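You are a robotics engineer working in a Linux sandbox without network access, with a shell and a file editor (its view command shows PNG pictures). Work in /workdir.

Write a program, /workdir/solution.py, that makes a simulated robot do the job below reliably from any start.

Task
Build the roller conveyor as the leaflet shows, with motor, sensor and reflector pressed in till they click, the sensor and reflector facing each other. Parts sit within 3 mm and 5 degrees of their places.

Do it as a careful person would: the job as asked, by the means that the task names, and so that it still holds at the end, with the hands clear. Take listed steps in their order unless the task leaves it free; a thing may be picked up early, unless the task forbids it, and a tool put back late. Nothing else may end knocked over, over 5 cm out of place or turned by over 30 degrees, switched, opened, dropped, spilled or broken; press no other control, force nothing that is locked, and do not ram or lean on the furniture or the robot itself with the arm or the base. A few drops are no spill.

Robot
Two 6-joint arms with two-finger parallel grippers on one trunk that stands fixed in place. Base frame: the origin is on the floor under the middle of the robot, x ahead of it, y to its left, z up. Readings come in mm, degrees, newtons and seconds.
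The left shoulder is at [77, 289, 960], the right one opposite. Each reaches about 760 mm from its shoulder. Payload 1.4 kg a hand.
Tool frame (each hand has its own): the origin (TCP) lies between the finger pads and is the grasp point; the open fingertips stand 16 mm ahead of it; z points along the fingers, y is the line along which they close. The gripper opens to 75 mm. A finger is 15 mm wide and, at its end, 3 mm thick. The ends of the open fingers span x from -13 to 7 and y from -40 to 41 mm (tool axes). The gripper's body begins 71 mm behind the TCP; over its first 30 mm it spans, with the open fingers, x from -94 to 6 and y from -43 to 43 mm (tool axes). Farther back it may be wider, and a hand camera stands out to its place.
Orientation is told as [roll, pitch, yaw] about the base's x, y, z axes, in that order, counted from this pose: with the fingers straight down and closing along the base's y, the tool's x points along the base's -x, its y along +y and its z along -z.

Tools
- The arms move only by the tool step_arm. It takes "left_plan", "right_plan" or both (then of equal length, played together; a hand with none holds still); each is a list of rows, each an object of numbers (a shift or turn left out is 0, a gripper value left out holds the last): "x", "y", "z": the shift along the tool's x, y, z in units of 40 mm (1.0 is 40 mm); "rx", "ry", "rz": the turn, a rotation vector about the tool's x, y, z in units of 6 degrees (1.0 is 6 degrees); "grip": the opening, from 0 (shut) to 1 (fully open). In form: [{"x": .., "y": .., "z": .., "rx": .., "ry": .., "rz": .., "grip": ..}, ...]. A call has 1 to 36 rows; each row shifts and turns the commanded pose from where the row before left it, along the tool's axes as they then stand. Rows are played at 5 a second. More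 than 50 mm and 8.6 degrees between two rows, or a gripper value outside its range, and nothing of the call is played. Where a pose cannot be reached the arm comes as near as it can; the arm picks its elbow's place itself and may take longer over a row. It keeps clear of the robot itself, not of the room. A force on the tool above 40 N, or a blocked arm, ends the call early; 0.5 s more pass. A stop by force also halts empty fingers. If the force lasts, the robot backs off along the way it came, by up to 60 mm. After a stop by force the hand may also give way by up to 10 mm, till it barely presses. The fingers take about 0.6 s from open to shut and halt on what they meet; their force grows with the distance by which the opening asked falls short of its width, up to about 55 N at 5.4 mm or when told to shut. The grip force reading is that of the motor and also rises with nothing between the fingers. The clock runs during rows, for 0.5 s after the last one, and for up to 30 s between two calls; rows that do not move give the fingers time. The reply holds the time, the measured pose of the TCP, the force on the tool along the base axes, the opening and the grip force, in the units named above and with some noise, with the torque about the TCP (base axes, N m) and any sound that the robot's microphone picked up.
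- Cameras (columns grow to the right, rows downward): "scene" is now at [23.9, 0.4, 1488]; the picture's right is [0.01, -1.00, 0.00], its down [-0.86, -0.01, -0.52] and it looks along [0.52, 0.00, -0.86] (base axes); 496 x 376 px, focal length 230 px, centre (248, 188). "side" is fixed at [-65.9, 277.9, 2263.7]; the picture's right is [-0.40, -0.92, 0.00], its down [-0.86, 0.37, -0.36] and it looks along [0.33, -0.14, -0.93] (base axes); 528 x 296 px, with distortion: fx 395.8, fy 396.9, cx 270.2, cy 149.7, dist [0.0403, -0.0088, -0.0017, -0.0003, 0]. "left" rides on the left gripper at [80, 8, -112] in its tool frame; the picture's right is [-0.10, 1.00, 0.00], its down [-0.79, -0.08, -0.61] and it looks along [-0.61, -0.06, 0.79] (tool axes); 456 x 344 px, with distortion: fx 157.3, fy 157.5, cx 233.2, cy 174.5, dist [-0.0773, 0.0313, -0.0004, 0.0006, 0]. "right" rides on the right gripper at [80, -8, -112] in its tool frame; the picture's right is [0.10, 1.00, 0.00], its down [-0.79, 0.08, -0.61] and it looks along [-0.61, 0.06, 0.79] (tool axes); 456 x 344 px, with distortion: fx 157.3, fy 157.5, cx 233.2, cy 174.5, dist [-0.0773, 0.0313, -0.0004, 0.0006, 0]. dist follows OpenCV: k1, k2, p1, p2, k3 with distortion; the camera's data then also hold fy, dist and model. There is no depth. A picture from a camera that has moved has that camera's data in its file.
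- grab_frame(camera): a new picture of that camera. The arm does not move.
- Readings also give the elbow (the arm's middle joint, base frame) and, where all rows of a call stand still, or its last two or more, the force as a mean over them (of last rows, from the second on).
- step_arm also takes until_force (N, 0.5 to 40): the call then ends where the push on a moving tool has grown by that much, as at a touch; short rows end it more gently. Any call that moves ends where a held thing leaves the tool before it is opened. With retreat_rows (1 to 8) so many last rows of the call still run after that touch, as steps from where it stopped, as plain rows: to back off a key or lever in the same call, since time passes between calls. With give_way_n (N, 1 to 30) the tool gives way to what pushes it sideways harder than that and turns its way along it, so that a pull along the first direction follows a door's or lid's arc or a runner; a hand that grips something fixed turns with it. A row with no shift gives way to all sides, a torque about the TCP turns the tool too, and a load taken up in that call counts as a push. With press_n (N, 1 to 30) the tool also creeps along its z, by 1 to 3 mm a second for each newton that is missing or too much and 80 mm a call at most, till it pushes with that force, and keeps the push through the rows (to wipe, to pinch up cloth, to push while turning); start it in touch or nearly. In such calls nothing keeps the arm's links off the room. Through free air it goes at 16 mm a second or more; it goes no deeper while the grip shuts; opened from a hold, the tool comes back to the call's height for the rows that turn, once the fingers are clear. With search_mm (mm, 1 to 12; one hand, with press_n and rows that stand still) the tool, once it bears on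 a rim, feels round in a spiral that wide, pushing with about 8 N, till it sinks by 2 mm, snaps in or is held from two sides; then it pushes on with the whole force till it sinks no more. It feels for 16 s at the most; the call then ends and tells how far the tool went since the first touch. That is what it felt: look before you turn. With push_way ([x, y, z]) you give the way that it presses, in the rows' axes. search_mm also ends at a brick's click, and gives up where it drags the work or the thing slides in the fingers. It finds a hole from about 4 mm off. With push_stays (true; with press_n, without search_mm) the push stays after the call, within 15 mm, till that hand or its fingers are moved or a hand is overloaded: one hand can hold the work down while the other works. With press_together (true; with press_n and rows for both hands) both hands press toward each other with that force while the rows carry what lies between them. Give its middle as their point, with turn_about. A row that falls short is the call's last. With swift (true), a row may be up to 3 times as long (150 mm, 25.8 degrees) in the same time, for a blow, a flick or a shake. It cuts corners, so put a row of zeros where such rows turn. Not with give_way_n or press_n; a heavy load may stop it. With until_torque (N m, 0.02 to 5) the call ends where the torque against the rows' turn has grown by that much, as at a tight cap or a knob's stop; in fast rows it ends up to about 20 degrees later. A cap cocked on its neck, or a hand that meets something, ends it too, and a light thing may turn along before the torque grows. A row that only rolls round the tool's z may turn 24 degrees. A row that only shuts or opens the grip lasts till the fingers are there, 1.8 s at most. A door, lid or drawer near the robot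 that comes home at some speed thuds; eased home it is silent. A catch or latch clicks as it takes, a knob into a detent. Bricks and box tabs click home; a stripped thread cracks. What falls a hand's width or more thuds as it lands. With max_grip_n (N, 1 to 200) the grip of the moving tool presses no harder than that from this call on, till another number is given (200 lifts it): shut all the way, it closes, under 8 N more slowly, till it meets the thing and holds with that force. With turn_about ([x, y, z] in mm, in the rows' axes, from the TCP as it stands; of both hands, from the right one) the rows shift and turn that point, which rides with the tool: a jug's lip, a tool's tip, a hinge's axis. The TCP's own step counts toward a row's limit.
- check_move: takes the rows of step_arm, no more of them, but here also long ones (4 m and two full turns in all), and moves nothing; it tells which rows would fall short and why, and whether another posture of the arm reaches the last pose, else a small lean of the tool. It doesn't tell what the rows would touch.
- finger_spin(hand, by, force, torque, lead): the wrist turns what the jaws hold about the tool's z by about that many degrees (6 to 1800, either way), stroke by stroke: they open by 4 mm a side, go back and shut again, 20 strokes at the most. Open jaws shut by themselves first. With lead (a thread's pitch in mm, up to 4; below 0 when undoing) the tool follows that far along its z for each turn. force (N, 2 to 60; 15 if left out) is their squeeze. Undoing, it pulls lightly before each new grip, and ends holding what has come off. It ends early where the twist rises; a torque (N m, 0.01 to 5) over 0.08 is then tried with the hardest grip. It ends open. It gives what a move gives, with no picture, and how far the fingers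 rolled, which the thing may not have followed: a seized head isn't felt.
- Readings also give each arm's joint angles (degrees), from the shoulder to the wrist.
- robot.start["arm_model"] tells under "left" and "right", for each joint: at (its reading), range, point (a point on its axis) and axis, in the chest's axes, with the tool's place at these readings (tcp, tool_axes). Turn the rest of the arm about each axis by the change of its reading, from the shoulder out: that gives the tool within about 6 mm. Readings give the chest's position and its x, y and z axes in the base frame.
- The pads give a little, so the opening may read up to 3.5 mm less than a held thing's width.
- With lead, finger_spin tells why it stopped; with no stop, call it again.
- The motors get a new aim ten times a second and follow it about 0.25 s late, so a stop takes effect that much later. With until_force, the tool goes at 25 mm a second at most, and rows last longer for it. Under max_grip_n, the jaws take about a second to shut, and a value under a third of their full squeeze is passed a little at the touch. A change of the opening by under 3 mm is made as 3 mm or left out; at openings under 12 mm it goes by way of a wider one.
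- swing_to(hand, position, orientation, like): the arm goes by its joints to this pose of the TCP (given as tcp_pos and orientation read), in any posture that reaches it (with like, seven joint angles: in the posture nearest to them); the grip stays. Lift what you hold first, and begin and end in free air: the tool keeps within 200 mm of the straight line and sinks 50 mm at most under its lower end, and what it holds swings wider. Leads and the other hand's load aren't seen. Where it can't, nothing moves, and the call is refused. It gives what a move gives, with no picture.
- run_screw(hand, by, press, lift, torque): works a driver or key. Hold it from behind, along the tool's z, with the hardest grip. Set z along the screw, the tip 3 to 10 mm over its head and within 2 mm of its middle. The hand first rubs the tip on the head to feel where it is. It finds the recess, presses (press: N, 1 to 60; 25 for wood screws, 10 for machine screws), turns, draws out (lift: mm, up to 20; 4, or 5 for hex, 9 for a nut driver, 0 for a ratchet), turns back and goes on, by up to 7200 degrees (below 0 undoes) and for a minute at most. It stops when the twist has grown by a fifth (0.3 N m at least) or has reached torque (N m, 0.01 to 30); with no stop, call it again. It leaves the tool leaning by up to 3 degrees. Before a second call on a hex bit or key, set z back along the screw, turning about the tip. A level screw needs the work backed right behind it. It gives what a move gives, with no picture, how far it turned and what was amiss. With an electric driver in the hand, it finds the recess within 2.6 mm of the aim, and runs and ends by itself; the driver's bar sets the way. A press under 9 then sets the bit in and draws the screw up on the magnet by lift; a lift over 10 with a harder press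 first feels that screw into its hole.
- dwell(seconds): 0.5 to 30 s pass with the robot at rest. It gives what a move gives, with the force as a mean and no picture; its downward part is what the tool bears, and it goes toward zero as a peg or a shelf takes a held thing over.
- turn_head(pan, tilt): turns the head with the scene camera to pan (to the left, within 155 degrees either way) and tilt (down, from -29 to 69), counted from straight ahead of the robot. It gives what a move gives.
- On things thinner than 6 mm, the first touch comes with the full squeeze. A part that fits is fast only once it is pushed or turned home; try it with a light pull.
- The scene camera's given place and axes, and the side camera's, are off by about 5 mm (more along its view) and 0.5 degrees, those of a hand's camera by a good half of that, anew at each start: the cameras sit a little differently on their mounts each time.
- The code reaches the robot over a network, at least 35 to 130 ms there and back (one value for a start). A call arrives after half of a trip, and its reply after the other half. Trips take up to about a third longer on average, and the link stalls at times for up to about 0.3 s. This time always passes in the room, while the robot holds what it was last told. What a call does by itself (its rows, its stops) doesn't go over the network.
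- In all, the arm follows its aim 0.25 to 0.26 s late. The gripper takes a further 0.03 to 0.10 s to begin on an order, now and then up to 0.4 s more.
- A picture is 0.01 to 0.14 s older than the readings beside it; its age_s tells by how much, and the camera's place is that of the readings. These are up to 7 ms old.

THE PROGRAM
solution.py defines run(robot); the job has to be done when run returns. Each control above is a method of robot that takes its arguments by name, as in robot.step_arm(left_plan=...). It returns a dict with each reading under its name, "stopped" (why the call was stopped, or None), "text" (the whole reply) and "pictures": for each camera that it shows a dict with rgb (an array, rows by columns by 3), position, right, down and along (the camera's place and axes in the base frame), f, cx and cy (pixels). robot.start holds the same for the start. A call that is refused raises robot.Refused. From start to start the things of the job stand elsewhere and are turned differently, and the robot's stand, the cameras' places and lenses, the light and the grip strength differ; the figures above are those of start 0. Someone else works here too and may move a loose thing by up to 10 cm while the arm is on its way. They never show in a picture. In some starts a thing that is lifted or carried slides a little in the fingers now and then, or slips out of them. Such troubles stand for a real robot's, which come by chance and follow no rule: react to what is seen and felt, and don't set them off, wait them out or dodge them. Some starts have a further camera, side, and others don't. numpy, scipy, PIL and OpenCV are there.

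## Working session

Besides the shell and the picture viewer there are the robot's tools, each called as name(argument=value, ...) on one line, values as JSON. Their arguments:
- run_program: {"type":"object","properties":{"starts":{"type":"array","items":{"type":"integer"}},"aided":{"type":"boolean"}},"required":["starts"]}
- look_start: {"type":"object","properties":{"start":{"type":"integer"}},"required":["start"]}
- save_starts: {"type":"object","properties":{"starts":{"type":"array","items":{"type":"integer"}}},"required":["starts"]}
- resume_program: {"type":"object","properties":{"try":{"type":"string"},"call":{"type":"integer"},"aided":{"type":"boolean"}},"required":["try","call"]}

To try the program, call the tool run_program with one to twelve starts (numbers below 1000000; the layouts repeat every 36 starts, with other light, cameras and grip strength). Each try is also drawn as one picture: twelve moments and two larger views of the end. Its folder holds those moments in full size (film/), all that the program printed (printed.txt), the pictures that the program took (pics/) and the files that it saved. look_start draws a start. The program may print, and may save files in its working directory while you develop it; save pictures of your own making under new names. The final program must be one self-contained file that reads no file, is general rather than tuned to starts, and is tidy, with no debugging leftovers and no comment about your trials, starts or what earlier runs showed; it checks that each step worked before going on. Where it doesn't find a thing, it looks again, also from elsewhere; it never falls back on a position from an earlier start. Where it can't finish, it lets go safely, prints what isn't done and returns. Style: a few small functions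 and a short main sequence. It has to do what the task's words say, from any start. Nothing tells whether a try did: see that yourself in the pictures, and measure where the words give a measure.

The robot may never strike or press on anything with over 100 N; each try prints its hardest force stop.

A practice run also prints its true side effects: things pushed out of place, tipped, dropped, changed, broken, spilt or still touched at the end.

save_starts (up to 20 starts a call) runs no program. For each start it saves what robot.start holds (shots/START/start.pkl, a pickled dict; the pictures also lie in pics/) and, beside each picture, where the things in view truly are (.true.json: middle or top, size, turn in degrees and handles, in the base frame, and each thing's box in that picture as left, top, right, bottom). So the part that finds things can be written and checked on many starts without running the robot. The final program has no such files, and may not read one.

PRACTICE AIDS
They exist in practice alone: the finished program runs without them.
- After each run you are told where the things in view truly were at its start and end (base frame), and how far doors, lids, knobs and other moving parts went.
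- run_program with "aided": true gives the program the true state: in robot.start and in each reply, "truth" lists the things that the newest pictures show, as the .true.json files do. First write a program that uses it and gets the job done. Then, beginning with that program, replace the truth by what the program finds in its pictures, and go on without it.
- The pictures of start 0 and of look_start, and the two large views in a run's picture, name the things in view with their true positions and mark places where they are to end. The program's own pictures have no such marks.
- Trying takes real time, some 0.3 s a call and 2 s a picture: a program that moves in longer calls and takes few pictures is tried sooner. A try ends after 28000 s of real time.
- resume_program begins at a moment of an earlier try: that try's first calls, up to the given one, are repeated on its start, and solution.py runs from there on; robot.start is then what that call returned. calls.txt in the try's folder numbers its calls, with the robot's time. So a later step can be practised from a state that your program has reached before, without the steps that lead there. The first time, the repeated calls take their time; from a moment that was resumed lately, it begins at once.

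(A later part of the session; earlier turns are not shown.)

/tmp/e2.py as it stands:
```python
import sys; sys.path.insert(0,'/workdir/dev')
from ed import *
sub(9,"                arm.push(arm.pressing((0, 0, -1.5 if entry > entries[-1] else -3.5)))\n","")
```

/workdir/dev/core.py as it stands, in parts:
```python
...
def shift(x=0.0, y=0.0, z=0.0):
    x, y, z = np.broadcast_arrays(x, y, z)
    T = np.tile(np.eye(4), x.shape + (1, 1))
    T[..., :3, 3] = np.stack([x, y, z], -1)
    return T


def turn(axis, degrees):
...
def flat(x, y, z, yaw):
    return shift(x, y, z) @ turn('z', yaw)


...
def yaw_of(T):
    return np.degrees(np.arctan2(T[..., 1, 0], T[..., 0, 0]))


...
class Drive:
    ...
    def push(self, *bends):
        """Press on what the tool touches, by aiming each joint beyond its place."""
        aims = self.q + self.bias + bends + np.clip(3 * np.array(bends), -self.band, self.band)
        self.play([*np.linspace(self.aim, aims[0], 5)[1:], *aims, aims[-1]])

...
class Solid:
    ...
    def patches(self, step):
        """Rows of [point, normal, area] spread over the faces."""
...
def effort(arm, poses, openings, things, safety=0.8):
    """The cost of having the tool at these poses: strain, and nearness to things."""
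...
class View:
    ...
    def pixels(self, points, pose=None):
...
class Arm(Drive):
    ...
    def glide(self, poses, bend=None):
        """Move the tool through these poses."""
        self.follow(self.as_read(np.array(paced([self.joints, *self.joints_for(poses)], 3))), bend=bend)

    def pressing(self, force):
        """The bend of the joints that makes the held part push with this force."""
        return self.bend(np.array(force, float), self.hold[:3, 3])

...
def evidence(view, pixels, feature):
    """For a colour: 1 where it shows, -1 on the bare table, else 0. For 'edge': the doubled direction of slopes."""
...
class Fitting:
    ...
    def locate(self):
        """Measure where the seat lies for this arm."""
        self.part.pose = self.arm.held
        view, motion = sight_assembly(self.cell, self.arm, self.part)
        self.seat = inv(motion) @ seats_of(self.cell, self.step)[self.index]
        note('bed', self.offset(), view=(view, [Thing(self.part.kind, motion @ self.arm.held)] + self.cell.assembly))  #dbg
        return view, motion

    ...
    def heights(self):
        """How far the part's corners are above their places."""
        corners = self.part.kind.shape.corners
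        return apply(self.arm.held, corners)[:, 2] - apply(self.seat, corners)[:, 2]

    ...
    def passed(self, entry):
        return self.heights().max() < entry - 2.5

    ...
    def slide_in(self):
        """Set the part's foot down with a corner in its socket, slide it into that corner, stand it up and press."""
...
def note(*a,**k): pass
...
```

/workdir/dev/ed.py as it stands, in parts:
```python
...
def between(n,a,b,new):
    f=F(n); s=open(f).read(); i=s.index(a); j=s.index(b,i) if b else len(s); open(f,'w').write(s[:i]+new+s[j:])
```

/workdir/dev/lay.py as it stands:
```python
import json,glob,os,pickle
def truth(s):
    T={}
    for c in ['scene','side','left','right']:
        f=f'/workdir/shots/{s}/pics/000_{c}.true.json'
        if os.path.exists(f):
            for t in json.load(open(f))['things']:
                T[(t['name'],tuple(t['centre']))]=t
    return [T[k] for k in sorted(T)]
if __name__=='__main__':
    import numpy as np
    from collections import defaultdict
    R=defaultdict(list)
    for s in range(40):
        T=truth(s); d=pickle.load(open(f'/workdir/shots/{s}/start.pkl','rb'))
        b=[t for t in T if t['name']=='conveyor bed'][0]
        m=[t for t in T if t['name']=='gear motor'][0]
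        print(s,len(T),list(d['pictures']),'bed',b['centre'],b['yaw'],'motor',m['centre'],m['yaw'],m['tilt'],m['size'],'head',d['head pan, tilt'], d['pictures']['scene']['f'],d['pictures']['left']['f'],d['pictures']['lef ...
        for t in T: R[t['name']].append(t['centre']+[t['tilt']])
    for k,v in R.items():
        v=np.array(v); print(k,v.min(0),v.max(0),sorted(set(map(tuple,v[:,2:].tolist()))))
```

```bash
cd /workdir; cat src/p8_cell.py; sed -n 1,250p src/p9_work.py
```

```text
# ---------------------------------------------------------------- keeping track of the table

STOCK = {BED: 1, LEAFLET: 1, RAIL: 2, CRADLE: 1, STAND: 1, STOP: 1, SENSOR: 1, REFLECTOR: 1, FRAME: 2, ROLLER: 4,
         DRIVE_ROLLER: 1, MOTOR: 1}


AROUND = np.array([[-130], [130]])       # how far from its old place a thing is looked for first


class Cell:
    """The arms, and all that is known to lie on the table."""

    def __init__(self, robot):
        self.robot, self.rim, self.mishaps = robot, None, 0
        self.arms = [Arm(robot, side) for side in ('left', 'right')]
        self.arms[0].partner, self.arms[1].partner = self.arms[::-1]
        self.things = [Thing(MOUNT, MOUNT_POSE)]

    @property
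    def bed(self):
        return next(t for t in self.things if t.kind is BED)

    @property
    def assembly(self):
        return [t for t in self.things if t.kind is BED or t.fitted]

    def besides(self, *things):
        return [t for t in self.things if t not in things]

    def lacking(self):
        return [kind for kind, count in STOCK.items() if sum(t.kind is kind for t in self.things) < count]

    def nearest(self, point):
        return self.arms[int(point[1] < 0)]

    def use(self, arm=None):
        """Park every arm but this one."""
        for other in self.arms:
            if other is not arm and gap(other.pose, other.rest_pose())[0] > 40:
                other.travel(other.rest_pose(), self.things)
        return arm

    def look(self, arm):
        view = arm.look()
        balance(view, arm.table)
        return view

    def look_at(self, arm, points, distance, swivel=0, part=None):
        """Look at some points with this arm or else the other, and measure what shows. Return the view, if there is one."""
        for arm in arm, arm.partner:
            pose, cost = viewpoint(arm, points, distance, self.things, self.besides(part), swivel)
            if np.isfinite(cost):
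                self.use(arm).travel(pose, self.things, 75)
                view = self.look(arm)
                self.refresh(view, part)
                return view

    def overview(self, pan=0):
        self.use()
        self.robot.turn_head(pan=pan, tilt=60)
        view = View(self.robot.grab_frame(camera='scene')['pictures']['scene'])
        balance(view, table_colour([view]))
        self.rim = table_rim(view) if self.rim is None else self.rim
        return view

    def gather(self, views, demands, kinds=STOCK, refuted=()):
        """Add the lacking things that the views show, the clearest first. Return where others might lie."""
        hunches = {}
        for demand, kind in itertools.product(demands, kinds):
            while kind in self.lacking():
                others = self.things + [t for t in refuted if t.kind is kind]
                thing, score = hunches[kind] = find(views, kind, WORK_AREA, self.rim, others)
                note('find', kind.name, demand, score, thing.middle, truth=thing)  #dbg
                if score < demand:
                    break
                self.things.append(thing)
        return [thing.middle for thing, score in hunches.values() if 0.35 < score < demands[-1]]

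    def blind_spots(self, views):
        """Points over the free table, the one that the views have shown least first."""
        points = grid(WORK_AREA + [(40, 80), (-60, -80)], 15, TABLE + 15).reshape(-1, 3)
        points = points[clearance(np.c_[points, np.zeros(len(points))][:, None], rivals(ROLLER, self.things), 0) > 10]
        seen = sum(unhidden(v, points, self.things) * (v.f[0] / norm(points - v.pose[:3, 3], axis=1)) ** 2 for v in views)
        near = np.exp(-(norm(points[:, None, :2] - points[None, :, :2], axis=2) / 30) ** 2)
        return points[np.argsort(-near @ (1 / (seen + 0.03)))]

    def unsettled(self):
        return set(self.lacking()) - set(HOLDERS) or not all(t.sure for t in self.things)

    def confirm(self, thing):
        """Look at a thing from up to three sides, and strike it out if it does not show. Return the views."""
        views = []
        for swivel in (0, 40, -40):
            if thing in self.things and not thing.sure:
                views += filter(None, [self.look_at(self.nearest(thing.middle), thing.spots(), 270, swivel, thing)])
                note('spot', thing.middle, thing.kind.name, len(views))  #dbg
        if views and not thing.sure:
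            self.things = self.besides(thing)
        thing.sure = True
        return views

    def complete(self):
        """Search the table, from ever new viewpoints, till every thing has been found and seen from near by."""
        views, tried, hunches, refuted = [], [], [], []
        while len(tried) < 24 and (self.lacking() or self.unsettled()):
            if self.lacking() and not views:
                views = [self.overview()]
                hunches = self.gather(views, (0.8, 0.65), refuted=refuted)
            unsure = max((t for t in self.things if not t.sure), key=lambda t: t.pose[1, 3], default=None)
            if unsure:
                spot, fresh = unsure.middle, self.confirm(unsure)
                refuted += [unsure] * (unsure not in self.things)
            else:
                spot = next(p for p in [*hunches, *self.blind_spots(views)] if all(norm(p - other) > 70 for other in tried))
                points = spot + np.c_[circle(0, 0, 25, 8), np.zeros(8)]
                fresh = list(filter(None, [self.look_at(self.nearest(spot), points, 270, (0, 40, -40)[len(tried) % 3])]))
                note('spot', spot, None, len(fresh))  #dbg
            tried.append(spot)
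            if views and fresh:
                views += fresh
                hunches = self.gather([views[0], views[-1]], (0.7, 0.55), refuted=refuted)
        if set(self.lacking()) - set(HOLDERS):
            raise Trouble('not found: ' + ', '.join(kind.name for kind in self.lacking()))

    def refresh(self, view, part):
        """Measure a part, and the things that a view shows well. Those that have gone are looked for nearby."""
        for thing in sorted(self.besides(*self.assembly), key=lambda t: t is not part):
            kind, others = thing.kind, self.besides(thing)
            shown = unhidden(view, apply(thing.pose, kind.shape.points[::4]), others).mean()
            far = norm(thing.middle - view.pose[:3, 3]) > 300 + kind.shape.radius
            if thing is not part and (kind in (MOUNT, LEAFLET) or far or shown < 0.7):
                continue
            found, score = (scan if thing is part else examine)(view, kind, thing.pose, others)
            if score < 0.6:
                nearby = find([view], kind, thing.middle[:2] + AROUND, self.rim, others)
                found, score = nearby if nearby[1] > max(score + 0.15, 0.6) else (found, score)
            note('refresh', kind.name, shown, score, distance(kind, thing.pose, found.pose), truth=found)  #dbg
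            if distance(kind, thing.pose, found.pose) > 20:
                thing.votes = 0.0
            thing.sure = score > (0.42 if kind is FRAME else 0.58) or thing.sure and score > 0.4
            thing.pose = found.pose if score > 0.4 else thing.pose
            if thing is part and score < 0.25:
                self.things.remove(thing)
            elif thing is part and score > 0.4:
                orient(view, part, others)

    def follow_bed(self):
        """If the bed has been moved, move all that is fitted along with it and return True."""
        view, assembly, before = self.overview(), self.assembly, self.bed.pose
        found, score = find([view], BED, before[:2, 3] + AROUND, self.rim, self.besides(*assembly))
        note('follow', score, distance(BED, before, found.pose), truth=found)  #dbg
        if score < 0.55 or distance(BED, before, found.pose) < 7:
            return False
        for thing in assembly:
            thing.pose = found.pose @ inv(before) @ thing.pose
        return True


def get_to_know(cell):
    """Find the things from above, calibrate both arms on the bed, and search for what is still lacking."""
    for arm in cell.arms:
        arm.swing(arm.model.solve(arm.rest_pose()))
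    for pan in (0, 15, -15):
        if set(cell.lacking()) & {BED, LEAFLET, SENSOR, REFLECTOR}:
            view = cell.overview(pan)
            cell.gather([view], (0.5,), (BED, LEAFLET))
            cell.gather([view], (0.8, 0.65))
    if set(cell.lacking()) & {BED, LEAFLET}:
        raise Trouble('the bed and the leaflet are not both in sight')
    for _ in range(3):
        learnt = [learn_arm(cell.use(arm), cell.bed, cell.things) for arm in cell.arms]
        cell.things[0].pose = cell.arms[0].chain.place @ inv(cell.arms[0].model.place) @ MOUNT_POSE
        if not cell.follow_bed() and all(learnt):
            return
    raise Trouble("the hands' cameras do not find the bed")




# ---------------------------------------------------------------- handling the parts

Step = namedtuple('Step', 'kind seat entries tilt')      # entries: the heights over its seat at which a part may catch
STEPS = ([Step(MOTOR, flat(-80, 0, 0, 90), [4.6], 9)]
         + [Step(FRAME, flat(0, 46, 0, 0), [34, 12.6], 0), Step(FRAME, flat(0, -46, 0, 180), [12.6], 0)]
         + [Step(ROLLER if x > -80 else DRIVE_ROLLER, flat(x, 0, 45, 90), [24.3, 15], 0) for x in SLOTS]
         + [Step(RAIL, flat(0, y, 58.1, 0), [11.5], 0) for y in (46, -46)]
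         + [Step(STOP, flat(106, 0, 26.3, 90), [32, 17], 0),
            Step(SENSOR, flat(40, -88, 0, 90), [12.2], 7), Step(REFLECTOR, flat(40, 88, 0, -90), [12.2], 7)])
HOVER = 50                               # the height over its seat at which a part is clear of all
ATTEMPTS = 4


def seats_of(cell, step):
    """The poses in which a part is at home. Those that rest on the frames follow the frames' play."""
    seat = cell.bed.pose @ step.seat
    plays = [untwist(inv(seat) @ t.pose @ inv(cell.bed.pose @ t.seat) @ seat) for t in cell.assembly
             if t.kind is FRAME and step.seat[2, 3] > 0 and abs(t.seat[1, 3] - step.seat[1, 3]) < 50]
    if plays:
        seat = seat @ twist(np.mean(plays, 0) * [1, 1, 0, 0, 0, 1])
    rolls = LEANS if step.kind in (ROLLER, DRIVE_ROLLER) else [0]
    return np.array([seat @ turn('z', 180 * half) @ turn('x', roll) for half in {0, step.kind.half_turn} for roll in rolls])


def plan_for(cell, part, step):
    return Plan(cell, part, seats_of(cell, step), step.entries[0] + 8)


def hover_over(arm, tool, least, opening, things):
    """Travel to the lowest pose over this one that leaves room all round."""
    poses = np.array([arm.over(tool, height) for height in np.linspace(least, 160, 5)])
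    room = arm.room(arm.joints_for(poses), opening, things)
    arm.travel(poses[np.minimum(room, 12).argmax()], things, None if arm.load else opening)


def lower(arm, tool, height, bend=None):
    """Move straight to a height over a tool pose."""
    arm.glide([arm.over(tool, h) for h in np.linspace(arm.pose[2, 3] - tool[2, 3], height, 4)[1:]], bend)


def choose(cell, step):
    """Take a close look at the handiest part for a step, and plan how to grasp it."""
    parts = [t for t in cell.things if t.kind is step.kind and not t.fitted]
    seated = plan_for(cell, parts[0], step).seated
    takes = [best_take(cell.arms, t, np.minimum(seated, REGRASP + 3), cell.besides(t)) for t in parts]
    part, take = min(zip(parts, takes), key=lambda pair: pair[1].cost)
    cell.look_at(take.arm, part.spots(), 170 + part.kind.shape.radius / 2, (0, 35, -35)[cell.mishaps % 3], part)
    if cell.unsettled():
        cell.complete()
    if part not in cell.things:
        raise Trouble(f'the {part.kind.name} is not where it was')
    take = plan_for(cell, part, step).take()
    note('take', part.kind.name, take.cost, take.arm.side, take.grasp, take.opening)  #dbg
    if take.tool is None:
        raise Trouble(f'no way to grasp the {part.kind.name}')
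    return part, take


def close_in(cell, arm, part, take):
    """Bring the open fingers round a part, looking as the hand comes down."""
    expected, planned = part.pose, inv(part.pose) @ take.tool
    hover_over(arm, take.tool, 65, take.opening, cell.things)
    views = [cell.look(arm)]
    cell.refresh(views[0], part)
    if not part.sure or norm(apply(part.pose, part.kind.shape.corners) - apply(expected, part.kind.shape.corners), axis=1).max() > 22:
        raise Trouble(f'the {part.kind.name} is not where it was')
    for height in (30, 0):
        tool = part.pose @ planned
        lower(arm, tool, height)
        arm.settle(arm.over(tool, height), 2.2)
        views.append(cell.look(arm))
        for some in (views[-1:], views):
            found = fit(some, [part], shift(*part.middle), (3, 3, 2, 0.5, 0.5, 3), COARSE[2:], cell.besides(part), wary=len(some) > 1)
            note('close', height, found.quality, found.size, untwist(shift(*-part.middle) @ found.motion @ shift(*part.middle)), view=(views[-1], [part]) if len(some) == 1 else None)  #dbg
            if found.quality < 0.3:
                raise Trouble(f'the {part.kind.name} is not where it was')
        part.pose = found.motion @ part.pose
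    if orient(views[-1], part, cell.besides(part)):
        raise Trouble(f'the {part.kind.name} lies another way round')
    tool = part.pose @ planned
    arm.settle(tool, 2)
    return tool


def pick(cell, part, take):
    """Grasp a part, lift it, and see how it sits in the fingers."""
    arm, kind = cell.use(take.arm), part.kind
    part.failed.append(take.grasp)
    tool = close_in(cell, arm, part, take)
    for attempt in range(3):
        slack = untwist(inv(arm.pose) @ tool) * [1, 0, 1, 0, 1, 0]
        arm.grip(0)
        note('gripped', arm.width, kind.widths[take.grasp], arm.miss(tool, tool[:3, 3]))  #dbg
        if -5 < arm.width - kind.widths[take.grasp] < 2:
            break
        arm.grip(take.opening)
        if attempt or norm(untwist(inv(tool) @ part.pose @ kind.grips[take.grasp])[3:]) < 0.1:
            arm.dip(-3, tool[:3, 3])
    else:
        raise Trouble(f'the {kind.name} is not in the fingers as it should be')
    arm.grasp = part.failed.pop()
    cell.things.remove(part)
    arm.load, arm.hold = part, twist(slack) @ inv(kind.grips[take.grasp])
    arm.rise(45)
    sight_load(arm, [cell.look(arm)], cell.things, 1.5)
    return arm


def refit(views, part, starts, frame, leeway, others):
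    """Fit a part from several poses, the likeliest first. Leave it in the best, and return that fit's quality."""
    options = []
    for part.pose in starts:
        found = fit(views, [part], frame, leeway, COARSE[1:] + FINE[-1:], others, wary=True)
        part.pose = found.motion @ part.pose
        support = np.mean([colour_support(view, part, others) for view in views])
        options.append((found.quality + support - 0.09 * bool(options), found.quality, part.pose))
    _, quality, part.pose = max(options, key=lambda option: option[0])
    part.option = int(np.argmax([o[0] for o in options]))  #dbg
    return quality


def sight_load(arm, views, others, sideways, tool=None):
    """Measure how the part sits between the pads, where it may have slid down or swung round."""
    tool, part = arm.pose if tool is None else tool, arm.load
    frame = tool @ shift(z=PAD) @ turn('y', np.degrees(np.arctan2(-tool[2, 0], -tool[2, 2])))
    local, radius = inv(frame) @ tool @ arm.hold, part.kind.shape.radius
    slides = [*shift(z=np.arange(0, min(np.ptp(apply(local, part.kind.shape.corners)[:, 2]) / 2.5, 25), 4)),
              *turn('y', np.array([-450, 450]) / radius), *[shift(x) for x in (-10, 10, -20, 20) if abs(x) < radius / 5]]
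    quality = refit(views, part, frame @ slides @ local, frame, (sideways, 0.7, 3, 0.7, 3, 0.7), others)
    note('load', quality, part.option, untwist(inv(frame) @ part.pose @ inv(local)), arm.width, view=(views[0], [part]))  #dbg
    if quality < 0.25:
        raise Trouble(f'the {part.kind.name} does not show in the fingers')
    arm.hold = inv(tool) @ part.pose


def release(arm):
    arm.relax()
    arm.grip(opened(arm.width + 1.5, 4))
    arm.rise(50)


def let_go(cell, arm):
    cell.things.append(arm.load)
    arm.load = None
    release(arm)


def set_down(cell, arm, place):
    """Lower the held part onto the table till it touches, and let go."""
    hover_over(arm, place @ inv(arm.hold), 35, arm.width, cell.things)
    sight_load(arm, [cell.look(arm)], cell.things, 0.3)
    tool = place @ inv(arm.hold)
    lower(arm, tool, 6)
    arm.settle(shift(z=5) @ tool, 2, (40, 40, 50))
    for depth in (2, 6, 10):
        lower(arm, tool, -depth, 0)
        note('down', depth, arm.miss(tool, tool[:3, 3]))  #dbg
        if arm.pose[2, 3] > tool[2, 3] - depth + 3:
            break
    arm.load.pose = rested(arm.load.kind, place, [])
    let_go(cell, arm)


def watch(cell, arm, seat, slant):
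    """Bring the other arm's camera to see the held part over its seat from the side. Return the arms that see it."""
    tools = shift(z=np.array([30, 10, 80])) @ seat @ inv(arm.hold)
    postures = [arm.joints, *np.where(np.isnan(arm.chain.solve(tools)), arm.joints, arm.chain.solve(tools))]
    part = Thing(arm.load.kind, tools[0] @ arm.hold)
    sight, things = part.middle - (tools[0] @ arm.mount)[:3, 3], [*cell.things, Thing(part.kind, arm.held)]
    for margin in (40, 20):
        pose, cost = viewpoint(arm.partner, part.spots(24), 215, things + [arm.body(postures, margin)],
                               cell.things + [arm.body(postures[1:2])], slant=slant, across=sight / norm(sight))
        eye = part.middle - (pose @ arm.partner.mount)[:3, 3]  #dbg
        note('watch', cost, norm(eye), np.degrees(np.arccos(eye @ sight / norm(eye) / norm(sight))))  #dbg
        with contextlib.suppress(Trouble):
            if np.isfinite(cost):
                arm.partner.travel(pose, things, 75)
                return [arm, arm.partner]
    return [arm]


def sight_assembly(cell, arm, part):
    """A view that is set right by the assembly in it, and the motion from the arm's world to the true one."""
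    view, assembly = cell.look(arm), cell.assembly
    found = fit([view], assembly, shift(*part.middle), (4, 4, 4, 1, 1, 1), COARSE[1:], [part, *cell.besides(part, *assembly)])
    note('view', found.quality, found.size, untwist(shift(*-part.middle) @ found.motion @ shift(*part.middle)))  #dbg
    if found.quality < 0.4:
        raise Trouble('the bed is not where it was')
    view.pose = inv(found.motion) @ view.pose
    return view, inv(found.motion)


def measure_play(cell, views, part):
    """Find how the frames stand and lean within the play of their pins."""
    for frame in [t for t in cell.assembly if t.kind is FRAME]:
        frame.pose = seat = cell.bed.pose @ frame.seat
        frame.pose = fit(views, [frame], seat, (1, 1, 0.1, 1, 0.1, 0.5), FINE, [part, *cell.besides(part, frame)]).motion @ seat


class Fitting:
    """Puts the part that an arm holds into one of a step's seats."""

    def __init__(self, cell, arm, step, index):
        self.cell, self.arm, self.step, self.index = cell, arm, step, index
        self.part, self.seat, self.arms = arm.load, seats_of(cell, step)[index], [arm]
        self.attempt, arm.clicked = 0, False

    def locate(self):
        """Measure where the seat lies for this arm."""
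        self.part.pose = self.arm.held
        view, motion = sight_assembly(self.cell, self.arm, self.part)
        self.seat = inv(motion) @ seats_of(self.cell, self.step)[self.index]
        note('bed', self.offset(), view=(view, [Thing(self.part.kind, motion @ self.arm.held)] + self.cell.assembly))  #dbg
        return view, motion

    def views(self):
        view, motion = self.locate()
        return [view] + [sight_assembly(self.cell, other, self.part)[0] for other in self.arms[1:]], motion

    def sight(self):
        """Measure the seat, and with both cameras the part in the fingers."""
        views, motion = self.views()
        measure_play(self.cell, views, self.part)
        sight_load(self.arm, views, self.cell.things, 3 if len(views) > 1 else 0.3, motion @ self.arm.pose)
        self.seat = inv(motion) @ seats_of(self.cell, self.step)[self.index]
        note('both', self.offset(), view=(views[-1], [self.part] + self.cell.assembly))  #dbg

    def offset(self):  #dbg
        return untwist(inv(self.seat) @ self.arm.held)  #dbg
  #dbg
    def heights(self):
        """How far the part's corners are above their places."""
        corners = self.part.kind.shape.corners
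        return apply(self.arm.held, corners)[:, 2] - apply(self.seat, corners)[:, 2]

    def dip(self, offset, entry, room):
        """Hold the part at an offset with some room over an entry, so that the shoulder alone swings it in, and do that."""
        arm, length = self.arm, self.part.kind.shape.corners[:, 0].max()
        for round_ in range(8):
            goal = shift(z=entry) @ self.seat @ offset
            joints, point = arm.joints_for(goal @ inv(arm.hold)), goal[:3, 3]
            way = arm.chain.levers(joints, point)[1, :3]
            over = arm.chain.pose(joints + SHOULDER * np.degrees(room / way[2]))
            if gap(arm.pose, over)[0] > 10:
                lower(arm, over, 0)
            elif not arm.nudge(over, point, 0.7 + 0.1 * round_, np.maximum(np.array([0.25, 0.25, 0.6]) * length, 15), way):
                break
            (self.sight if self.attempt % 2 and round_ == 0 else self.locate)()
```

```bash
cd /workdir; sed -n 251,500p src/p9_work.py; cat dev/harness.py dev/E dev/build.py
```

```text
        note('aimed', arm.miss(over, point), way / way[2], round_)  #dbg
        arm.dip(self.heights().mean() - entry + 6, point)
        note('dipped', entry, self.offset())  #dbg

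    def passed(self, entry):
        return self.heights().max() < entry - 2.5

    def drop_in(self):
        """Lower the part into its seat, on later attempts a little aside."""
        arm, entries, turns = self.arm, self.step.entries, self.part.tries
        offset = shift(*np.array([np.cos(2.4 * turns), np.sin(2.4 * turns)]) * 0.7 * np.sqrt(turns // 2))
        for above, entry in zip([99] + entries, entries):
            if not self.passed(entry):
                self.dip(offset, entry, min(above - entry - 4, 8))
                self.locate()
            if not self.passed(entry):
                arm.rub(4)
                self.locate()
                note('rubbed', entry, self.offset())  #dbg
            if not self.passed(entry):
                return False
        for _ in range(2):
            arm.push(arm.pressing((0, 0, -3)))
        self.centre()
        felt = self.heights()
        self.sight()
        heights = np.maximum(felt, self.heights())
        note('seated', felt.mean(), felt.max(), self.heights().mean(), self.heights().max())  #dbg
        return heights.mean() < 0.4 * entries[-1] and heights.max() < 0.6 * entries[-1]

    def centre(self):
        """Shift the seated part to the middle of its play. A frame that leans under it is stood up that way."""
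        arm, home = self.arm, self.cell.bed.pose @ self.step.seat
        for round_ in range(4):
            views, motion = self.views()
            self.part.pose = home @ shift(*(inv(home) @ motion @ arm.held)[:2, 3])
            found = fit(views, [self.part], home, (3, 1, 0.5, 0.1, 0.3, 0.5), FINE, self.cell.things)
            off = (inv(home) @ found.motion @ self.part.pose)[:2, 3]
            note('centre', (inv(home) @ self.part.pose)[:2, 3], off, found.quality)  #dbg
            off *= np.abs(off) > (1.2, 2.2)
            if round_ == 3 or not off.any():
                return
            arm.relax()
            arm.nudge(shift(*[0, 0, 0.5] - home[:3, :2] @ off) @ arm.pose, home[:3, 3], 0, (30, 30, 30))

    def slide_in(self):
        """Set the part's foot down with a corner in its socket, slide it into that corner, stand it up and press."""
        arm, entry, corners = self.arm, self.step.entries[0], np.array([45, 135, 225, 315])
        offsets = turn('z', corners) @ shift(-6.5 if self.part.kind is MOTOR else -4) @ turn('y', self.step.tilt) @ turn('z', -corners)
        ways = (self.seat @ turn('z', corners))[:, :3, 0]
        cost = effort(arm, shift(z=entry) @ self.seat @ offsets @ inv(arm.hold), arm.width, self.cell.things, 0)
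        cost -= ways @ (self.seat[:3, 3] - arm.chain.base) / 125
        best = np.argsort(cost)[self.attempt % max(1, (cost < cost.min() + 12).sum())]
        note('corner', cost, best)  #dbg
        self.dip(offsets[best], entry, 8)
        self.slide(ways[best])
        if norm(self.aside()) > 7:
            return False
        upright = untwist(inv(arm.held) @ shift(*arm.held[:3, 3] - self.seat[:3, 3]) @ self.seat)
        arm.glide([arm.held @ twist(share * upright) @ inv(arm.hold) for share in (0.33, 0.67, 1)],
                  arm.pressing(ways[best] - [0, 0, 3]))
        note('upright', self.offset())  #dbg
        arm.push(arm.pressing((0, 0, -4)))
        self.locate()
        if self.heights().mean() > 0.6 * entry:
            arm.rub(4)
            self.locate()
        note('sunk', self.heights().min(), self.heights().max())  #dbg
        return self.heights().mean() < 2.5 + 0.3 * entry + self.attempt / 2 and norm(self.aside()) < 7 and self.press_home()

    def aside(self):
        return (self.arm.held - self.seat)[:3, 3] * [1, 1, 0]

    def slide(self, way):
        """Slide the tilted part on the rim, towards the corner that lies this way, till it sinks."""
        arm, height = self.arm, self.heights().mean()
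        for force in (1, 2, 3):
            heading = (3 * way - self.aside()) / norm(3 * way - self.aside())
            arm.glide([shift(*heading * mm) @ arm.pose for mm in (2, 4, 6)], arm.pressing(force * heading - [0, 0, 2.5]))
            note('slid', force, self.offset())  #dbg
            if self.aside() @ way > (-1.5 if self.heights().mean() < height - 2 else 1.5):
                return

    def press(self, *forces):
        for force in forces:
            with contextlib.suppress(Trouble):
                if not self.arm.clicked:
                    self.arm.push(self.arm.pressing((0, 0, -force)))
                    note('press', force, self.offset())  #dbg
        return self.arm.clicked

    def press_home(self):
        """Press on the part till it clicks. If it sticks, let it settle between the fingers and press harder."""
        arm = self.cell.use(self.arm)
        self.arms = [arm]
        if not self.press(12, 18, 21):
            arm.relax()
            arm.grip(opened(arm.width, 3))
            arm.grip(0)
        with contextlib.suppress(Trouble):
            if not self.press(18):
                arm.rub(18)
                note('press rub', self.offset())  #dbg
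        return self.press(24, 30)

    def insert(self):
        """Get the part in. Where it stays on a rim, lift it, look anew and try again."""
        arm = self.arm
        hover_over(arm, self.seat @ inv(arm.hold), HOVER, arm.width, self.cell.things)
        for self.attempt in range(ATTEMPTS):
            self.arms = watch(self.cell, arm, self.seat, (50, 20, 70)[self.attempt % 3])
            self.sight()
            if self.slide_in() if self.step.tilt else self.drop_in():
                return
            self.part.tries += 1
            arm.relax()
            arm.rise(HOVER - self.heights().mean())
        raise Trouble(f'the {self.part.kind.name} does not go in')

    def check(self):
        """Measure the part that has been let go against the bed, and count it as fitted if it is at home."""
        cell, part, lift = self.cell, self.part, self.step.entries[-1]
        part.pose = seat = seats_of(cell, self.step)[0]
        part.seat, views = inv(cell.bed.pose) @ seat, []
        for arm in self.arms:
            with contextlib.suppress(Trouble):
                views.append(sight_assembly(cell, arm, part)[0])
        slope = np.degrees(lift / part.kind.shape.corners[:, 0].max()) / 2
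        starts = [seat, *shift(z=lift / 2) @ seat @ turn('y', [-slope, slope])]
        quality = refit(views, part, starts, seat, (2, 2, 2, 2, 2, 2), cell.besides(part)) if views else 1
        part.fitted = self.arm.clicked or quality > 0.3 and distance(part.kind, part.pose, seat) < 7
        note('check', part.fitted, quality, getattr(part, 'option', 0), untwist(inv(seat) @ part.pose), view=(views[-1], [part] + cell.assembly) if views else None)  #dbg
        if part.fitted:
            part.pose = seat


def deliver(cell, arm, step):
    """Take the held part to its seat, or to a place on the table from which a better grasp leads there."""
    part, plan = arm.load, plan_for(cell, arm.load, step)
    tool, opening = inv(arm.hold), opened(arm.width, 4)
    direct = plan.seating(arm, tool, opening, 0) + 5 * part.failed.count(arm.grasp)
    cell.use(arm)
    if direct.min() > REGRASP:
        places, onward, _ = plan.detours()
        indirect = onward + effort(arm, shift(z=3) @ places @ tool, opening, cell.things, 0)
        note('detour', direct.min(), indirect.min(initial=999))  #dbg
        if (indirect < direct.min()).any():
            part.failed.append(arm.grasp)
            return set_down(cell, arm, places[indirect.argmin()])
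    if np.isinf(direct.min()):
        raise Trouble(f'no way to put the {part.kind.name} down')
    fitting = Fitting(cell, arm, step, direct.argmin())
    part.failed.append(arm.grasp)
    fitting.insert()
    let_go(cell, arm)
    fitting.check()


def draw_nearer(cell, step):
    """If a seat lies at the end of the arms' reach, drag the bed a little nearer by one of its sockets."""
    bed, ways = cell.bed, shift(*np.r_[[(0, 0)], circle(0, 0, 28, 12)].T)
    tools = ways[:, None, None] @ seats_of(cell, step)[:, None] @ step.kind.grips
    cost = np.min([np.minimum(strain(arm.chain, arm.chain.solve(tools)) + step.kind.costs, 40)
                   + norm(tools[..., :3, 3] - arm.chain.base, axis=-1) / 200 for arm in cell.arms], (0, 2, 3))
    cost[1:][clearance(moved(ways[1:] @ bed.pose, BED.balls), cell.besides(*cell.assembly), 0) < 15] = np.inf
    if cost[0] < 7 or cost.argmin() == 0:
        return
    way, take = ways[cost.argmin(), :3, 3], best_take(cell.arms, bed, (0, 0), cell.besides(bed))
    note('draw', cost, take.cost, way)  #dbg
    if take.tool is not None:
        arm = cell.use(take.arm)
        hover_over(arm, take.tool, 40, take.opening, cell.things)
        tool = inv(sight_assembly(cell, arm, bed)[1]) @ take.tool
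        lower(arm, tool, 0)
        arm.settle(tool, 2)
        arm.grip(0)
        for force in range(0, 18, 2):
            if abs(arm.width - BED.widths[0]) < 4 and (arm.pose - tool)[:3, 3] @ way < 0.8 * way @ way:
                arm.glide([shift(*way) @ tool], arm.bend(force * way / norm(way), np.zeros(3)))
                note('drawn', force, arm.width, (arm.pose - tool)[:3, 3])  #dbg
        release(arm)
        cell.follow_bed()


def recover(cell):
    """After a mishap: get the hands up, keep in them only what is really there, and see where the bed is."""
    for arm in cell.arms:
        if arm.pose[2, 3] < TABLE + 130:
            arm.relax()
            if not arm.load and arm.width < 70:
                arm.grip(opened(arm.width, 5))
            arm.rise(60)
        if arm.load:
            arm.grip(0)
        if arm.load and arm.width < 1.5:
            cell.things.append(Thing(arm.load.kind, rested(arm.load.kind, arm.held, cell.things)))
            arm.load = None
    cell.follow_bed()


def install(cell, step):
    goal, shaken = len(cell.assembly) + 1, False
    for _ in range(12):
        try:
            if shaken:
                recover(cell)
            shaken, arm = False, next((arm for arm in cell.arms if arm.load), None)
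            if not arm:
                cell.complete()
                draw_nearer(cell, step)
                arm = pick(cell, *choose(cell, step))
            deliver(cell, arm, step)
        except Trouble as trouble:
            print('trying again:', trouble)
            note('TROUBLE', trouble)  #dbg
            cell.mishaps, shaken = cell.mishaps + 1, True
        if len(cell.assembly) == goal:
            return
    raise Trouble(f'the {step.kind.name} is not in its place')


def put_away(cell):
    """Set down whatever is still in a hand, and park the arms."""
    for arm in [arm for arm in cell.arms if arm.load] * 3:
        with contextlib.suppress(Trouble):
            recover(cell)
            if arm.load:
                places = free_places(arm.load, cell.things, cell.rim)
                costs = effort(arm, shift(z=3) @ places @ inv(arm.hold), opened(arm.width, 4), cell.things, 0)
                if np.isfinite(costs).any():
                    set_down(cell, arm, places[costs.argmin()])
    for arm in cell.arms * 2:
        with contextlib.suppress(Trouble):
            cell.use(arm)


def run(robot):
    cell = Cell(robot)
    try:
        get_to_know(cell)
        for step in STEPS:
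            install(cell, step)
        print('the conveyor is built')
    except Trouble as trouble:
        print('not finished:', trouble)
    put_away(cell)
import os; os.environ['OMP_NUM_THREADS']=os.environ['OPENBLAS_NUM_THREADS']='1'
START=int(os.getcwd().split('start')[-1].split('_')[0]) if 'start' in os.getcwd() else -1
import pickle,time,core,traceback,copyreg
from aid import *
from draw import draw
from PIL import Image
KN={k.name:k for k in vars(core).values() if isinstance(k,Kind)}
def kind_named(n): return KN[n]
copyreg.pickle(Kind,lambda k:(kind_named,(k.name,)))
class Rec:
    def __init__(s,r,n=0): s.r=r; s.start=r.start; s.Refused=r.Refused; s.n=n; s.t=0; s.truth=[]; s.pic=None
    def __reduce__(s): return (str,('robot',))
    def __getattr__(s,k):
        def f(**a):
            r=getattr(s.r,k)(**a); s.n+=1; s.t=r.get('time_s',s.t)
            if k=='grab_frame': s.truth=r.get('truth') or []
            x=r['text']
            odd=[l for l in x.splitlines() if l.strip() and not l.startswith(('left_','right_','chest','head pan','time','left joints','right joints','stops so far'))]
            if odd and k!='grab_frame': core.note('EVENT',k,odd)
            return r
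        return f
def fmt(a):
    if isinstance(a,np.ndarray):
        if a.shape==(6,): a=np.r_[a[:3],np.degrees(a[3:])]
        return '['+' '.join(f'{v:.1f}' for v in a.ravel())+']'
    if isinstance(a,(float,np.floating)): return f'{a:.2f}'
    if isinstance(a,list): return '['+' '.join(map(fmt,a))+']'
    return str(a)
def setup(robot,n=0):
    R=Rec(robot,n); f=open('notes.txt','w'); os.makedirs('ov',exist_ok=True); os.makedirs('dump',exist_ok=True)
    def note(*a,truth=None,view=None,dump=None):
        s=' '.join(map(fmt,a))
        if truth is not None:
            C=[t for t in things_of(R.truth) if t.kind is truth.kind]
            if C: s+=' off '+fmt(min((truth.middle-t.middle for t in C),key=norm))
        if view is not None and a[0] in('bed','both','check'):
            T=things_of(R.truth); part=view[1][0]; bed=next(t for t in view[1] if t.kind is BED)
            tb=[t for t in T if t.kind is BED]; tp=[t for t in T if t.kind is part.kind]
            if tb and tp:
                tp=min(tp,key=lambda t:norm(t.middle-part.middle)); t=apply(inv(tb[0].pose),tp.middle[None])[0]
                s+=' true '+fmt(t)+' err '+fmt(apply(inv(bed.pose),part.middle[None])[0]-t)
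        if view is not None:
            try: Image.fromarray(draw(view[0],view[1],s=2,crop=False)[::-1,::-1]).save(f'ov/{R.n:04d}_{a[0]}.jpg',quality=88)
            except Exception as e: s+=f' (draw {e})'
            v=copy.copy(view[0]); v.light=v.tones=None
            pickle.dump((v,view[1],dump,R.truth),open(f'dump/{R.n:04d}_{a[0]}.pkl','wb'))
        print(R.n,f'{R.t:.0f}s',s,file=f,flush=True)
    g=open('trace.txt','w')
    def trace(a,part,r):
        z=lambda v:' '.join(f'{x:.2f}' for x in v)
        print(R.n,a.side[0],len(part)-1,'q',z(a.q),'lag',z(a.aim-a.q),'bias',z(a.bias),'F',r[a.side+'_force'],'w',a.width,file=g,flush=True)
        if r['stopped'] or 'out of reach' in r['text']: print(part.round(1),file=g,flush=True)
    core.note=note; core.trace=trace; core.print=lambda *a:None; return R
def measure(cell,R):
    cell.overview(); T=things_of(R.truth); beds=[t for t in T if t.kind is BED]; out=[]
    if not beds: return
    for st in STEPS:
        seat=Thing(st.kind,beds[0].pose@st.seat); C=[(t,r) for t,r in zip(T,R.truth) if t.kind is st.kind]
        if not C: out.append(st.kind.name[-6:]+' ?'); continue
        t,r=min(C,key=lambda c:norm(c[0].middle-seat.middle)); d=(t.middle-seat.middle)@beds[0].pose[:3,:3]
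        m=180 if st.kind.half_turn else 360; y=(yaw_of(t.pose)-yaw_of(seat.pose)+m/2)%m-m/2
        out.append(f'{st.kind.name[-6:]} {d[0]:.1f},{d[1]:.1f},{d[2]:.1f} y{y:.0f} t{r.get("tilt")}')
    core.note('END',' | '.join(out))
def job(robot,resume=None,upto=13,troubles=4,skip=()):
    if resume:
        cell,first,n=pickle.load(open(resume,'rb')); R=setup(robot,n); cell.robot=R
        for a in cell.arms: a.robot=R
    else: R=setup(robot); cell=Cell(R); first=-1
    rec=core.recover; count=[0]
    def recover(c):
        count[0]+=1
        if count[0]>troubles: raise SystemError('too many troubles')
        rec(c)
    core.recover=recover
    try:
        for i in range(first,upto):
            if i<0: get_to_know(cell); continue
            if i in skip: continue
            pickle.dump((cell,i,R.n),open(f'step{i}.pkl','wb')); core.note('STEP',i,STEPS[i].kind.name)
            count[0]=0; install(cell,STEPS[i])
        print('built',round(time.process_time()))
    except (Trouble,SystemError) as t: print('not finished:',i,t); return
    measure(cell,R)
#!/bin/sh
cd /workdir/dev; (echo "from ed import *"; cat) > /tmp/edit_now.py; PYTHONPATH=/workdir/dev python /tmp/edit_now.py && python build.py
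import glob,sys
src=''.join(open(f).read() for f in sorted(glob.glob('/workdir/src/p*.py')))
open('/workdir/dev/core.py','w').write(src+'\n\ndef note(*a,**k): pass\ndef trace(*a,**k): pass\n')
open('/workdir/dev/final.py','w').write(''.join(l for l in src.splitlines(True) if not l.rstrip().endswith('#dbg')))
```

```bash
cd /workdir/dev; ls -t | head -12; grep -l "green" *.py | head; cat ed.py; cat sm.py | head -60
```

```text
di1.py
gr1.py
__pycache__
final.py
core.py
pl3.py
pl2.py
ce3.py
ce2.py
ce1.py
rs2.py
t13.py
core.py
final.py
gr1.py
import os; os.chdir('/workdir/src')
import glob
def F(n): return glob.glob(f'p{n}_*.py')[0]
def sub(n,a,b,all=False):
    f=F(n); s=open(f).read(); assert a in s,(f,a); open(f,'w').write(s.replace(a,b) if all else s.replace(a,b,1))
def between(n,a,b,new):
    f=F(n); s=open(f).read(); i=s.index(a); j=s.index(b,i) if b else len(s); open(f,'w').write(s[:i]+new+s[j:])
# one-line-per-step summary of runs
import sys,glob,re,os
for d in sorted(sum((glob.glob(f'/workdir/runs/{a}*') for a in sys.argv[1:]),[])):
    if not os.path.exists(d+'/notes.txt'): continue
    print('==',os.path.basename(d)); out=[]; cur=None
    for l in open(d+'/notes.txt'):
        p=l.split(); k=p[2]
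        if k=='STEP': cur=dict(n=p[3],name=p[-1],call=p[0],t=p[1],ev=[],a=0,g=0); out.append(cur)
        elif cur is None:
            if k in('EVENT','TROUBLE'): print('  ',l.strip()[:120])
        elif k=='END': print('  ',l.strip())
        elif k=='aimed': cur['a']+=1
        elif k=='gripped': cur['g']+=1
        elif k=='TROUBLE': cur['ev'].append(f'@{p[0]} '+' '.join(p[3:]).replace('the ',''))
        elif k=='EVENT': cur['ev'].append(f'@{p[0]} '+('snap' if 'snap' in l else ' '.join(p[4:])[:50]))
        elif k=='check' and p[3]!='True': cur['ev'].append(f'@{p[0]} check false')
        elif k=='watch' and p[3]=='inf': cur['ev'].append('nowatch')
    print('  '+' | '.join(f"{c['n']}:{c['name'][:4]}@{c['call']} g{c['g']}a{c['a']}"+(' ['+'; '.join(c['ev'])+']' if c['ev'] else '') for c in out), 'end', p[0],p[1])
```

```bash
cd /workdir/dev; cat gr1.py; echo ----; cat pl1.py | head -50; echo ----; cat e2.py; cat aid.py
```

```text
from e2 import *
from lay import truth as T
def green(v,t,others):
    px,ar=shown_patches(v,t,others); c=t.kind.shape.colours; body=np.abs(t.kind.shape.patches[:,0])<40
    return evidence(v,px[body],'green')@ar[body]/(ar[body].sum()+1)
R={}
for f in sorted(glob.glob('/workdir/runs/0[23][90]*/dump/*_close.pkl'))[::2]:
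    v,th,truth=load(f.split('/')[3],int(f.split('/')[-1][:4]),'close')
    if th[0].kind in(ROLLER,DRIVE_ROLLER):
        balance(v,table_colour([v]))
        t=min(things_of(truth),key=lambda t:norm(t.middle-th[0].middle))
        R.setdefault(('hand',t.kind.name),[]).append(green(v,th[0],[]))
for s in range(40):
    d=pickle.load(open(f'../shots/{s}/start.pkl','rb')); v=View(d['pictures']['scene']); balance(v,table_colour([v])); th=things_of(T(s))
    for t in th:
        if t.kind in(ROLLER,DRIVE_ROLLER):
            o=[x for x in th if x is not t]; x,sc=examine(v,t.kind,t.pose,o)
            if sc>.45: R.setdefault(('scene',t.kind.name),[]).append(green(v,x,o))
for k,v in R.items(): print(k,len(v),np.percentile(v,[0,3,10,50,90,97,100]).round(2))
----
import sys,pickle,time
from aid import *
from lay import truth
class Fake(Cell):
    def __init__(s,n):
        d=pickle.load(open(f'../shots/{n}/start.pkl','rb')); s.arms=[Arm(type('R',(),{'start':d})(),h) for h in('left','right')]
        th=things_of(truth(n),1-2*(n%2)); s.things=th; bed=s.bed
        v=View(d['pictures']['scene']); balance(v,table_colour([v])); s.rim=table_rim(v)
        if not any(t.kind is LEAFLET for t in th): th.append(Thing(LEAFLET,shift(max(bed.pose[0,3]+180,600),bed.pose[1,3],740)))
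        x=min(s.rim[:,0].min(),262); s.rim=np.repeat(np.array([(x,-450,0),(900,-450,0),(900,650,0),(x,650,0)],float),20,0)
        th.append(Thing(MOUNT,shift(0,0,820)))
if __name__=='__main__':
  for s in map(int,sys.argv[1:]):
    cell=Fake(s); out=[]; t0=time.time(); bed=cell.bed
    for step in STEPS:
        kind=step.kind; txt=''
        C=[t for t in cell.things if t.kind is kind and not t.fitted]
        if not C: out.append('-'); continue
        seated=plan_for(cell,C[0],step).seated
        part=min(C,key=lambda p:best_take(cell.arms,p,np.minimum(seated,REGRASP+3),cell.besides(p)).cost) if len(C)>1 else C[0]
        for i in range(4):
            plan=plan_for(cell,part,step); k=plan.take()
            if k.tool is None: txt+='INF'; break
            dg=gap(k.tool,part.pose@kind.grips[k.grasp])[1]
            ai=cell.arms.index(k.arm); txt+='LR'[ai]+(f'{k.cost:.0f}')+(f'^{dg:.0f}' if dg>1 else '')+(f'e{-k.arm.chain.solve(k.tool)[2]:.0f}' if k.arm.chain.solve(k.tool)[2]<-52 else '')
            c=plan.seated[ai,k.grasp]
            if c<REGRASP: break
            P,on,_=plan.detours(); c2=on+effort(k.arm,P@kind.grips[k.grasp],opened(kind.widths[k.grasp],4),plan.things)
            if c<c2.min(): break
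            part.pose=rested(kind,P[c2.argmin()],[])
        part.pose=plan.seats[0]; part.fitted=True; part.seat=inv(bed.pose)@part.pose; out.append(txt)
    print(s,np.round(bed.pose[:2,3]),round(yaw_of(bed.pose)),round(cell.rim[:,0].min()),' '.join(out),f'{time.time()-t0:.0f}s',flush=True)
----
from harness import *
from PIL import Image
import glob
def load(run,call,tag):
    v,things,d,truth=pickle.load(open(f'/workdir/runs/{run}/dump/{call:04d}_{tag}.pkl','rb'))
    if v.rgb is None:
        grabs=[int(l.split()[0]) for l in open(f'/workdir/runs/{run}/calls.txt') if 'grab_frame' in l]
        P=[p for p in sorted(glob.glob(f'/workdir/runs/{run}/pics/*.png')) if '/000_' not in p]
        v.rgb=np.array(Image.open(P[grabs.index(call)]).convert('RGB'))
    v.light=cv2.GaussianBlur(255*(v.rgb.astype(np.float32)/255)**2,(0,0),.6)
    return v,things,truth
def zoom(v,things,s=8,m=25,group=None):
    uv=v.pixels(apply(things[0].pose,things[0].kind.shape.corners)); lo=np.maximum(uv.min(0)-m,0).astype(int)*s; hi=(uv.max(0)+m).astype(int)*s
    return [draw(v,g,s=s,crop=False)[lo[1]:hi[1],lo[0]:hi[0]][::-1,::-1] for g in ([],things)]
if __name__=='__main__':
    from sheet import sheet
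    ims=[]
    for r,c in (('017_start14',118),('017_start24',67)):
        v,t,_=load(r,c,'bed'); ims+=zoom(v,t,s=7,m=18)
    sheet([np.ascontiguousarray(i) for i in ims],'/workdir/view/a.png',2,1,False)
from core import *
KINDS={'conveyor bed':BED,'drive roller':DRIVE_ROLLER,'steel roller':ROLLER,'end stop':STOP,'gear motor':MOTOR,'guide rail':RAIL,'light sensor':SENSOR,'reflector':REFLECTOR,'post stand':STAND,'roller cradle':CRADLE,'side frame':FRAME}
def thing_of(t,side=1):
    k=KINDS.get(t['name'],LEAFLET); c=t['centre']; z=t['foot_top_z'][0]; y=t['yaw']
    if k in(ROLLER,DRIVE_ROLLER): T=flat(*c,y+90)
    elif k is FRAME: T=flat(c[0],c[1],c[2]-34.85,y+180)@shift(y=-11.5)
    elif k is MOTOR:
        T=flat(*c,y-90)@turn('x',side*t['tilt'])@shift(-8.5,0,-17)
    elif k in(STOP,SENSOR,REFLECTOR): T=flat(c[0],c[1],z,y+(90 if k is SENSOR else -90))
    elif k is BED: T=flat(c[0],c[1],z+11.3,y)
    elif k is LEAFLET: T=flat(c[0],c[1],740,y+90)@shift(-96)
    else: T=flat(c[0],c[1],z,y)
    return Thing(k,T)
def things_of(truth,side=1): return [thing_of(t,side) for t in truth]
```

```bash
cd /workdir/dev; (python pl1.py $(seq 0 35) > /tmp/pl1_all.txt 2>&1 &) ; sleep 2
./E <<'EOF'
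sub(7,"""    support = {c: evidence(view, pixels[colours == c], c)""","""    if thing.kind in ROLLERS and areas.sum() > 100:
        if (evidence(view, pixels, 'green') @ areas / areas.sum() > 0.17) != (thing.kind is DRIVE_ROLLER):
            return -0.6
    support = {c: evidence(view, pixels[colours == c], c)""")
sub(3,"ROLLER, DRIVE_ROLLER = (\n","ROLLERS = ROLLER, DRIVE_ROLLER = tuple(\n")
sub(8,"""FRAME: 2, ROLLER: 4,
         DRIVE_ROLLER: 1, MOTOR: 1}""","""FRAME: 2,
         DRIVE_ROLLER: 1, ROLLER: 4, MOTOR: 1}""")
sub(9,"if step.kind in (ROLLER, DRIVE_ROLLER) else","if step.kind in ROLLERS else")
sub(9,"[24.3, 15], 0) for x in SLOTS]","[24.3, 15], 8) for x in SLOTS]")
sub(9,"[32, 17], 0),","[32, 17], 8),")
sub(9,"if self.slide_in() if self.step.tilt else self.drop_in():","if self.slide_in() if self.part.kind in (MOTOR, SENSOR, REFLECTOR) else self.drop_in():")
between(9,"    def drop_in(self):","        for _ in range(2):\n            arm.push(arm.pressing((0, 0, -3)))",'''    def easiest(self, offsets, entry, gains=0):
        """Which of some offsets over an entry suits the arm best; on later tries, the next best."""
        tools = shift(z=entry) @ self.seat @ offsets @ inv(self.arm.hold)
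        cost = effort(self.arm, tools, self.arm.width, self.cell.things, 0) - gains
        note('easiest', cost)  #dbg
        return np.argsort(cost)[self.part.tries % max(1, (cost < cost.min() + 12).sum())]

    def lean_in(self, entry):
        """Dip one end of the part between the frames, slide it up to the frame at that end, and level it."""
        arm, roll, ends = self.arm, inv(flat(*self.seat[:3, 3], yaw_of(self.seat))) @ self.seat, np.array([[1], [-1]])
        offsets = inv(roll) @ shift(ends * [-4, 3.3, 3]) @ turn('y', ends * [1, 1, 0] * self.step.tilt) @ roll
        start, *onward = offsets[self.easiest(offsets[:, 0], entry)]
        self.dip(start, entry + 6, 8)
        for offset, height in zip(onward, (entry, entry - 4)):
            arm.glide([shift(z=height) @ self.seat @ offset @ inv(arm.hold)], 0)
            note('leant', self.offset())  #dbg
        arm.dip(np.clip(self.heights().max() - entry + 5, 1, 6), self.seat[:3, 3])

    def drop_in(self):
        """Lower the part into its seat, on later tries a little aside."""
        arm, entries, turns = self.arm, self.step.entries, self.part.tries
        aside = np.array([np.cos(2.4 * turns), np.sin(2.4 * turns)]) * 0.7 * np.sqrt(turns // 2)
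        for above, entry in zip([99] + entries, entries):
            if self.step.tilt and entry == entries[0]:
                self.lean_in(entry)
                self.locate()
                along = (inv(self.seat) @ arm.held)[0, 3]
                aside[0] = along - np.clip(along, -1, 1)
            elif not self.passed(entry):
                self.dip(shift(*aside), entry, min(above - entry - 4, 8))
                self.locate()
            if not self.passed(entry):
                arm.rub(4)
                self.locate()
                note('rubbed', entry, self.offset())  #dbg
            if not self.passed(entry):
                return False
''')
between(9,"        cost = effort(arm, shift(z=entry) @ self.seat @ offsets @ inv(arm.hold), arm.width, self.cell.things, 0)\n        cost -= ways","        self.dip(offsets[best], entry, 8)","""        best = self.easiest(offsets, entry, ways @ (self.seat[:3, 3] - arm.chain.base) / 125)
""")
EOF
sed -i 's/body=np.abs(t.kind.shape.patches\[:,0\])<40/body=np.abs(t.kind.shape.patches[:,0])<400/' gr1.py; python gr1.py
```

```text
('hand', 'drive roller') 24 [0.3  0.31 0.41 0.56 0.78 0.85 0.87]
('hand', 'steel roller') 97 [nan nan nan nan nan nan nan]
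('hand', 'motor') 1 [-0.26 -0.26 -0.26 -0.26 -0.26 -0.26 -0.26]
('scene', 'drive roller') 37 [0.21 0.27 0.61 0.67 0.78 0.79 0.8 ]
('scene', 'steel roller') 153 [-0.2  -0.1  -0.03  0.02  0.05  0.07  0.09]
numpy/_core/fromnumeric.py:3860: RuntimeWarning: Mean of empty slice.
  return _methods._mean(a, axis=axis, dtype=dtype,
numpy/_core/_methods.py:136: RuntimeWarning: invalid value encountered in divide
  ret = um.true_divide(
/workdir/dev/core.py:1144: RuntimeWarning: invalid value encountered in divide
  off = ((r - b + 1j * (g - (r + b) / 2)) / total - hue) * np.exp(-1j * np.angle(hue))
```

```bash
cd /workdir/dev; ./E <<'EOF'
between(7,"    if thing.kind in ROLLERS and areas.sum() > 100:","    support = {c: evidence",'''    if thing.kind in ROLLERS:
        body = areas * (np.abs(thing.kind.shape.patches[:, 0]) < 40)
        if body.sum() > 100 and (evidence(view, pixels, 'green') @ body > 0.19 * body.sum()) != (thing.kind is DRIVE_ROLLER):
            return -0.6
''')
EOF
sleep 200; cat /tmp/pl1_all.txt
```

```text
0 [445.  -1.] -85 208 R15^15L0 L1 L5^10 R2 R1 R1 R5 R5 L2 L1 R0 R1 R3 21s
1 [348.  99.] 172 202 R20L10L0 L0 L7L0 R4 R1 R1 R1 R17^20 L1 L1 R0 L4 R2 48s
2 [425.  52.] -99 202 R16R11L0 L0 L7R0 R4 L1 R1 R3 R4 L2 L1 R1 R1 R3 32s
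3 [438.  58.] -89 202 R12L0 L0 L10^25 R5 L1 R1 R1 R1 L1 L1 R1 R1 R3 23s
4 [512. 184.] -95 262 L18L10L0 L2 L6^20 R8L1 L1 L4 R5 R5 L3 L2 R3 R3 R10L1 47s
5 [372.  32.] 168 202 R22^18R10L0 L0 L4^15 R1 R1 R1 R1 R4 L1 L1 R0 R4 R2 34s
```

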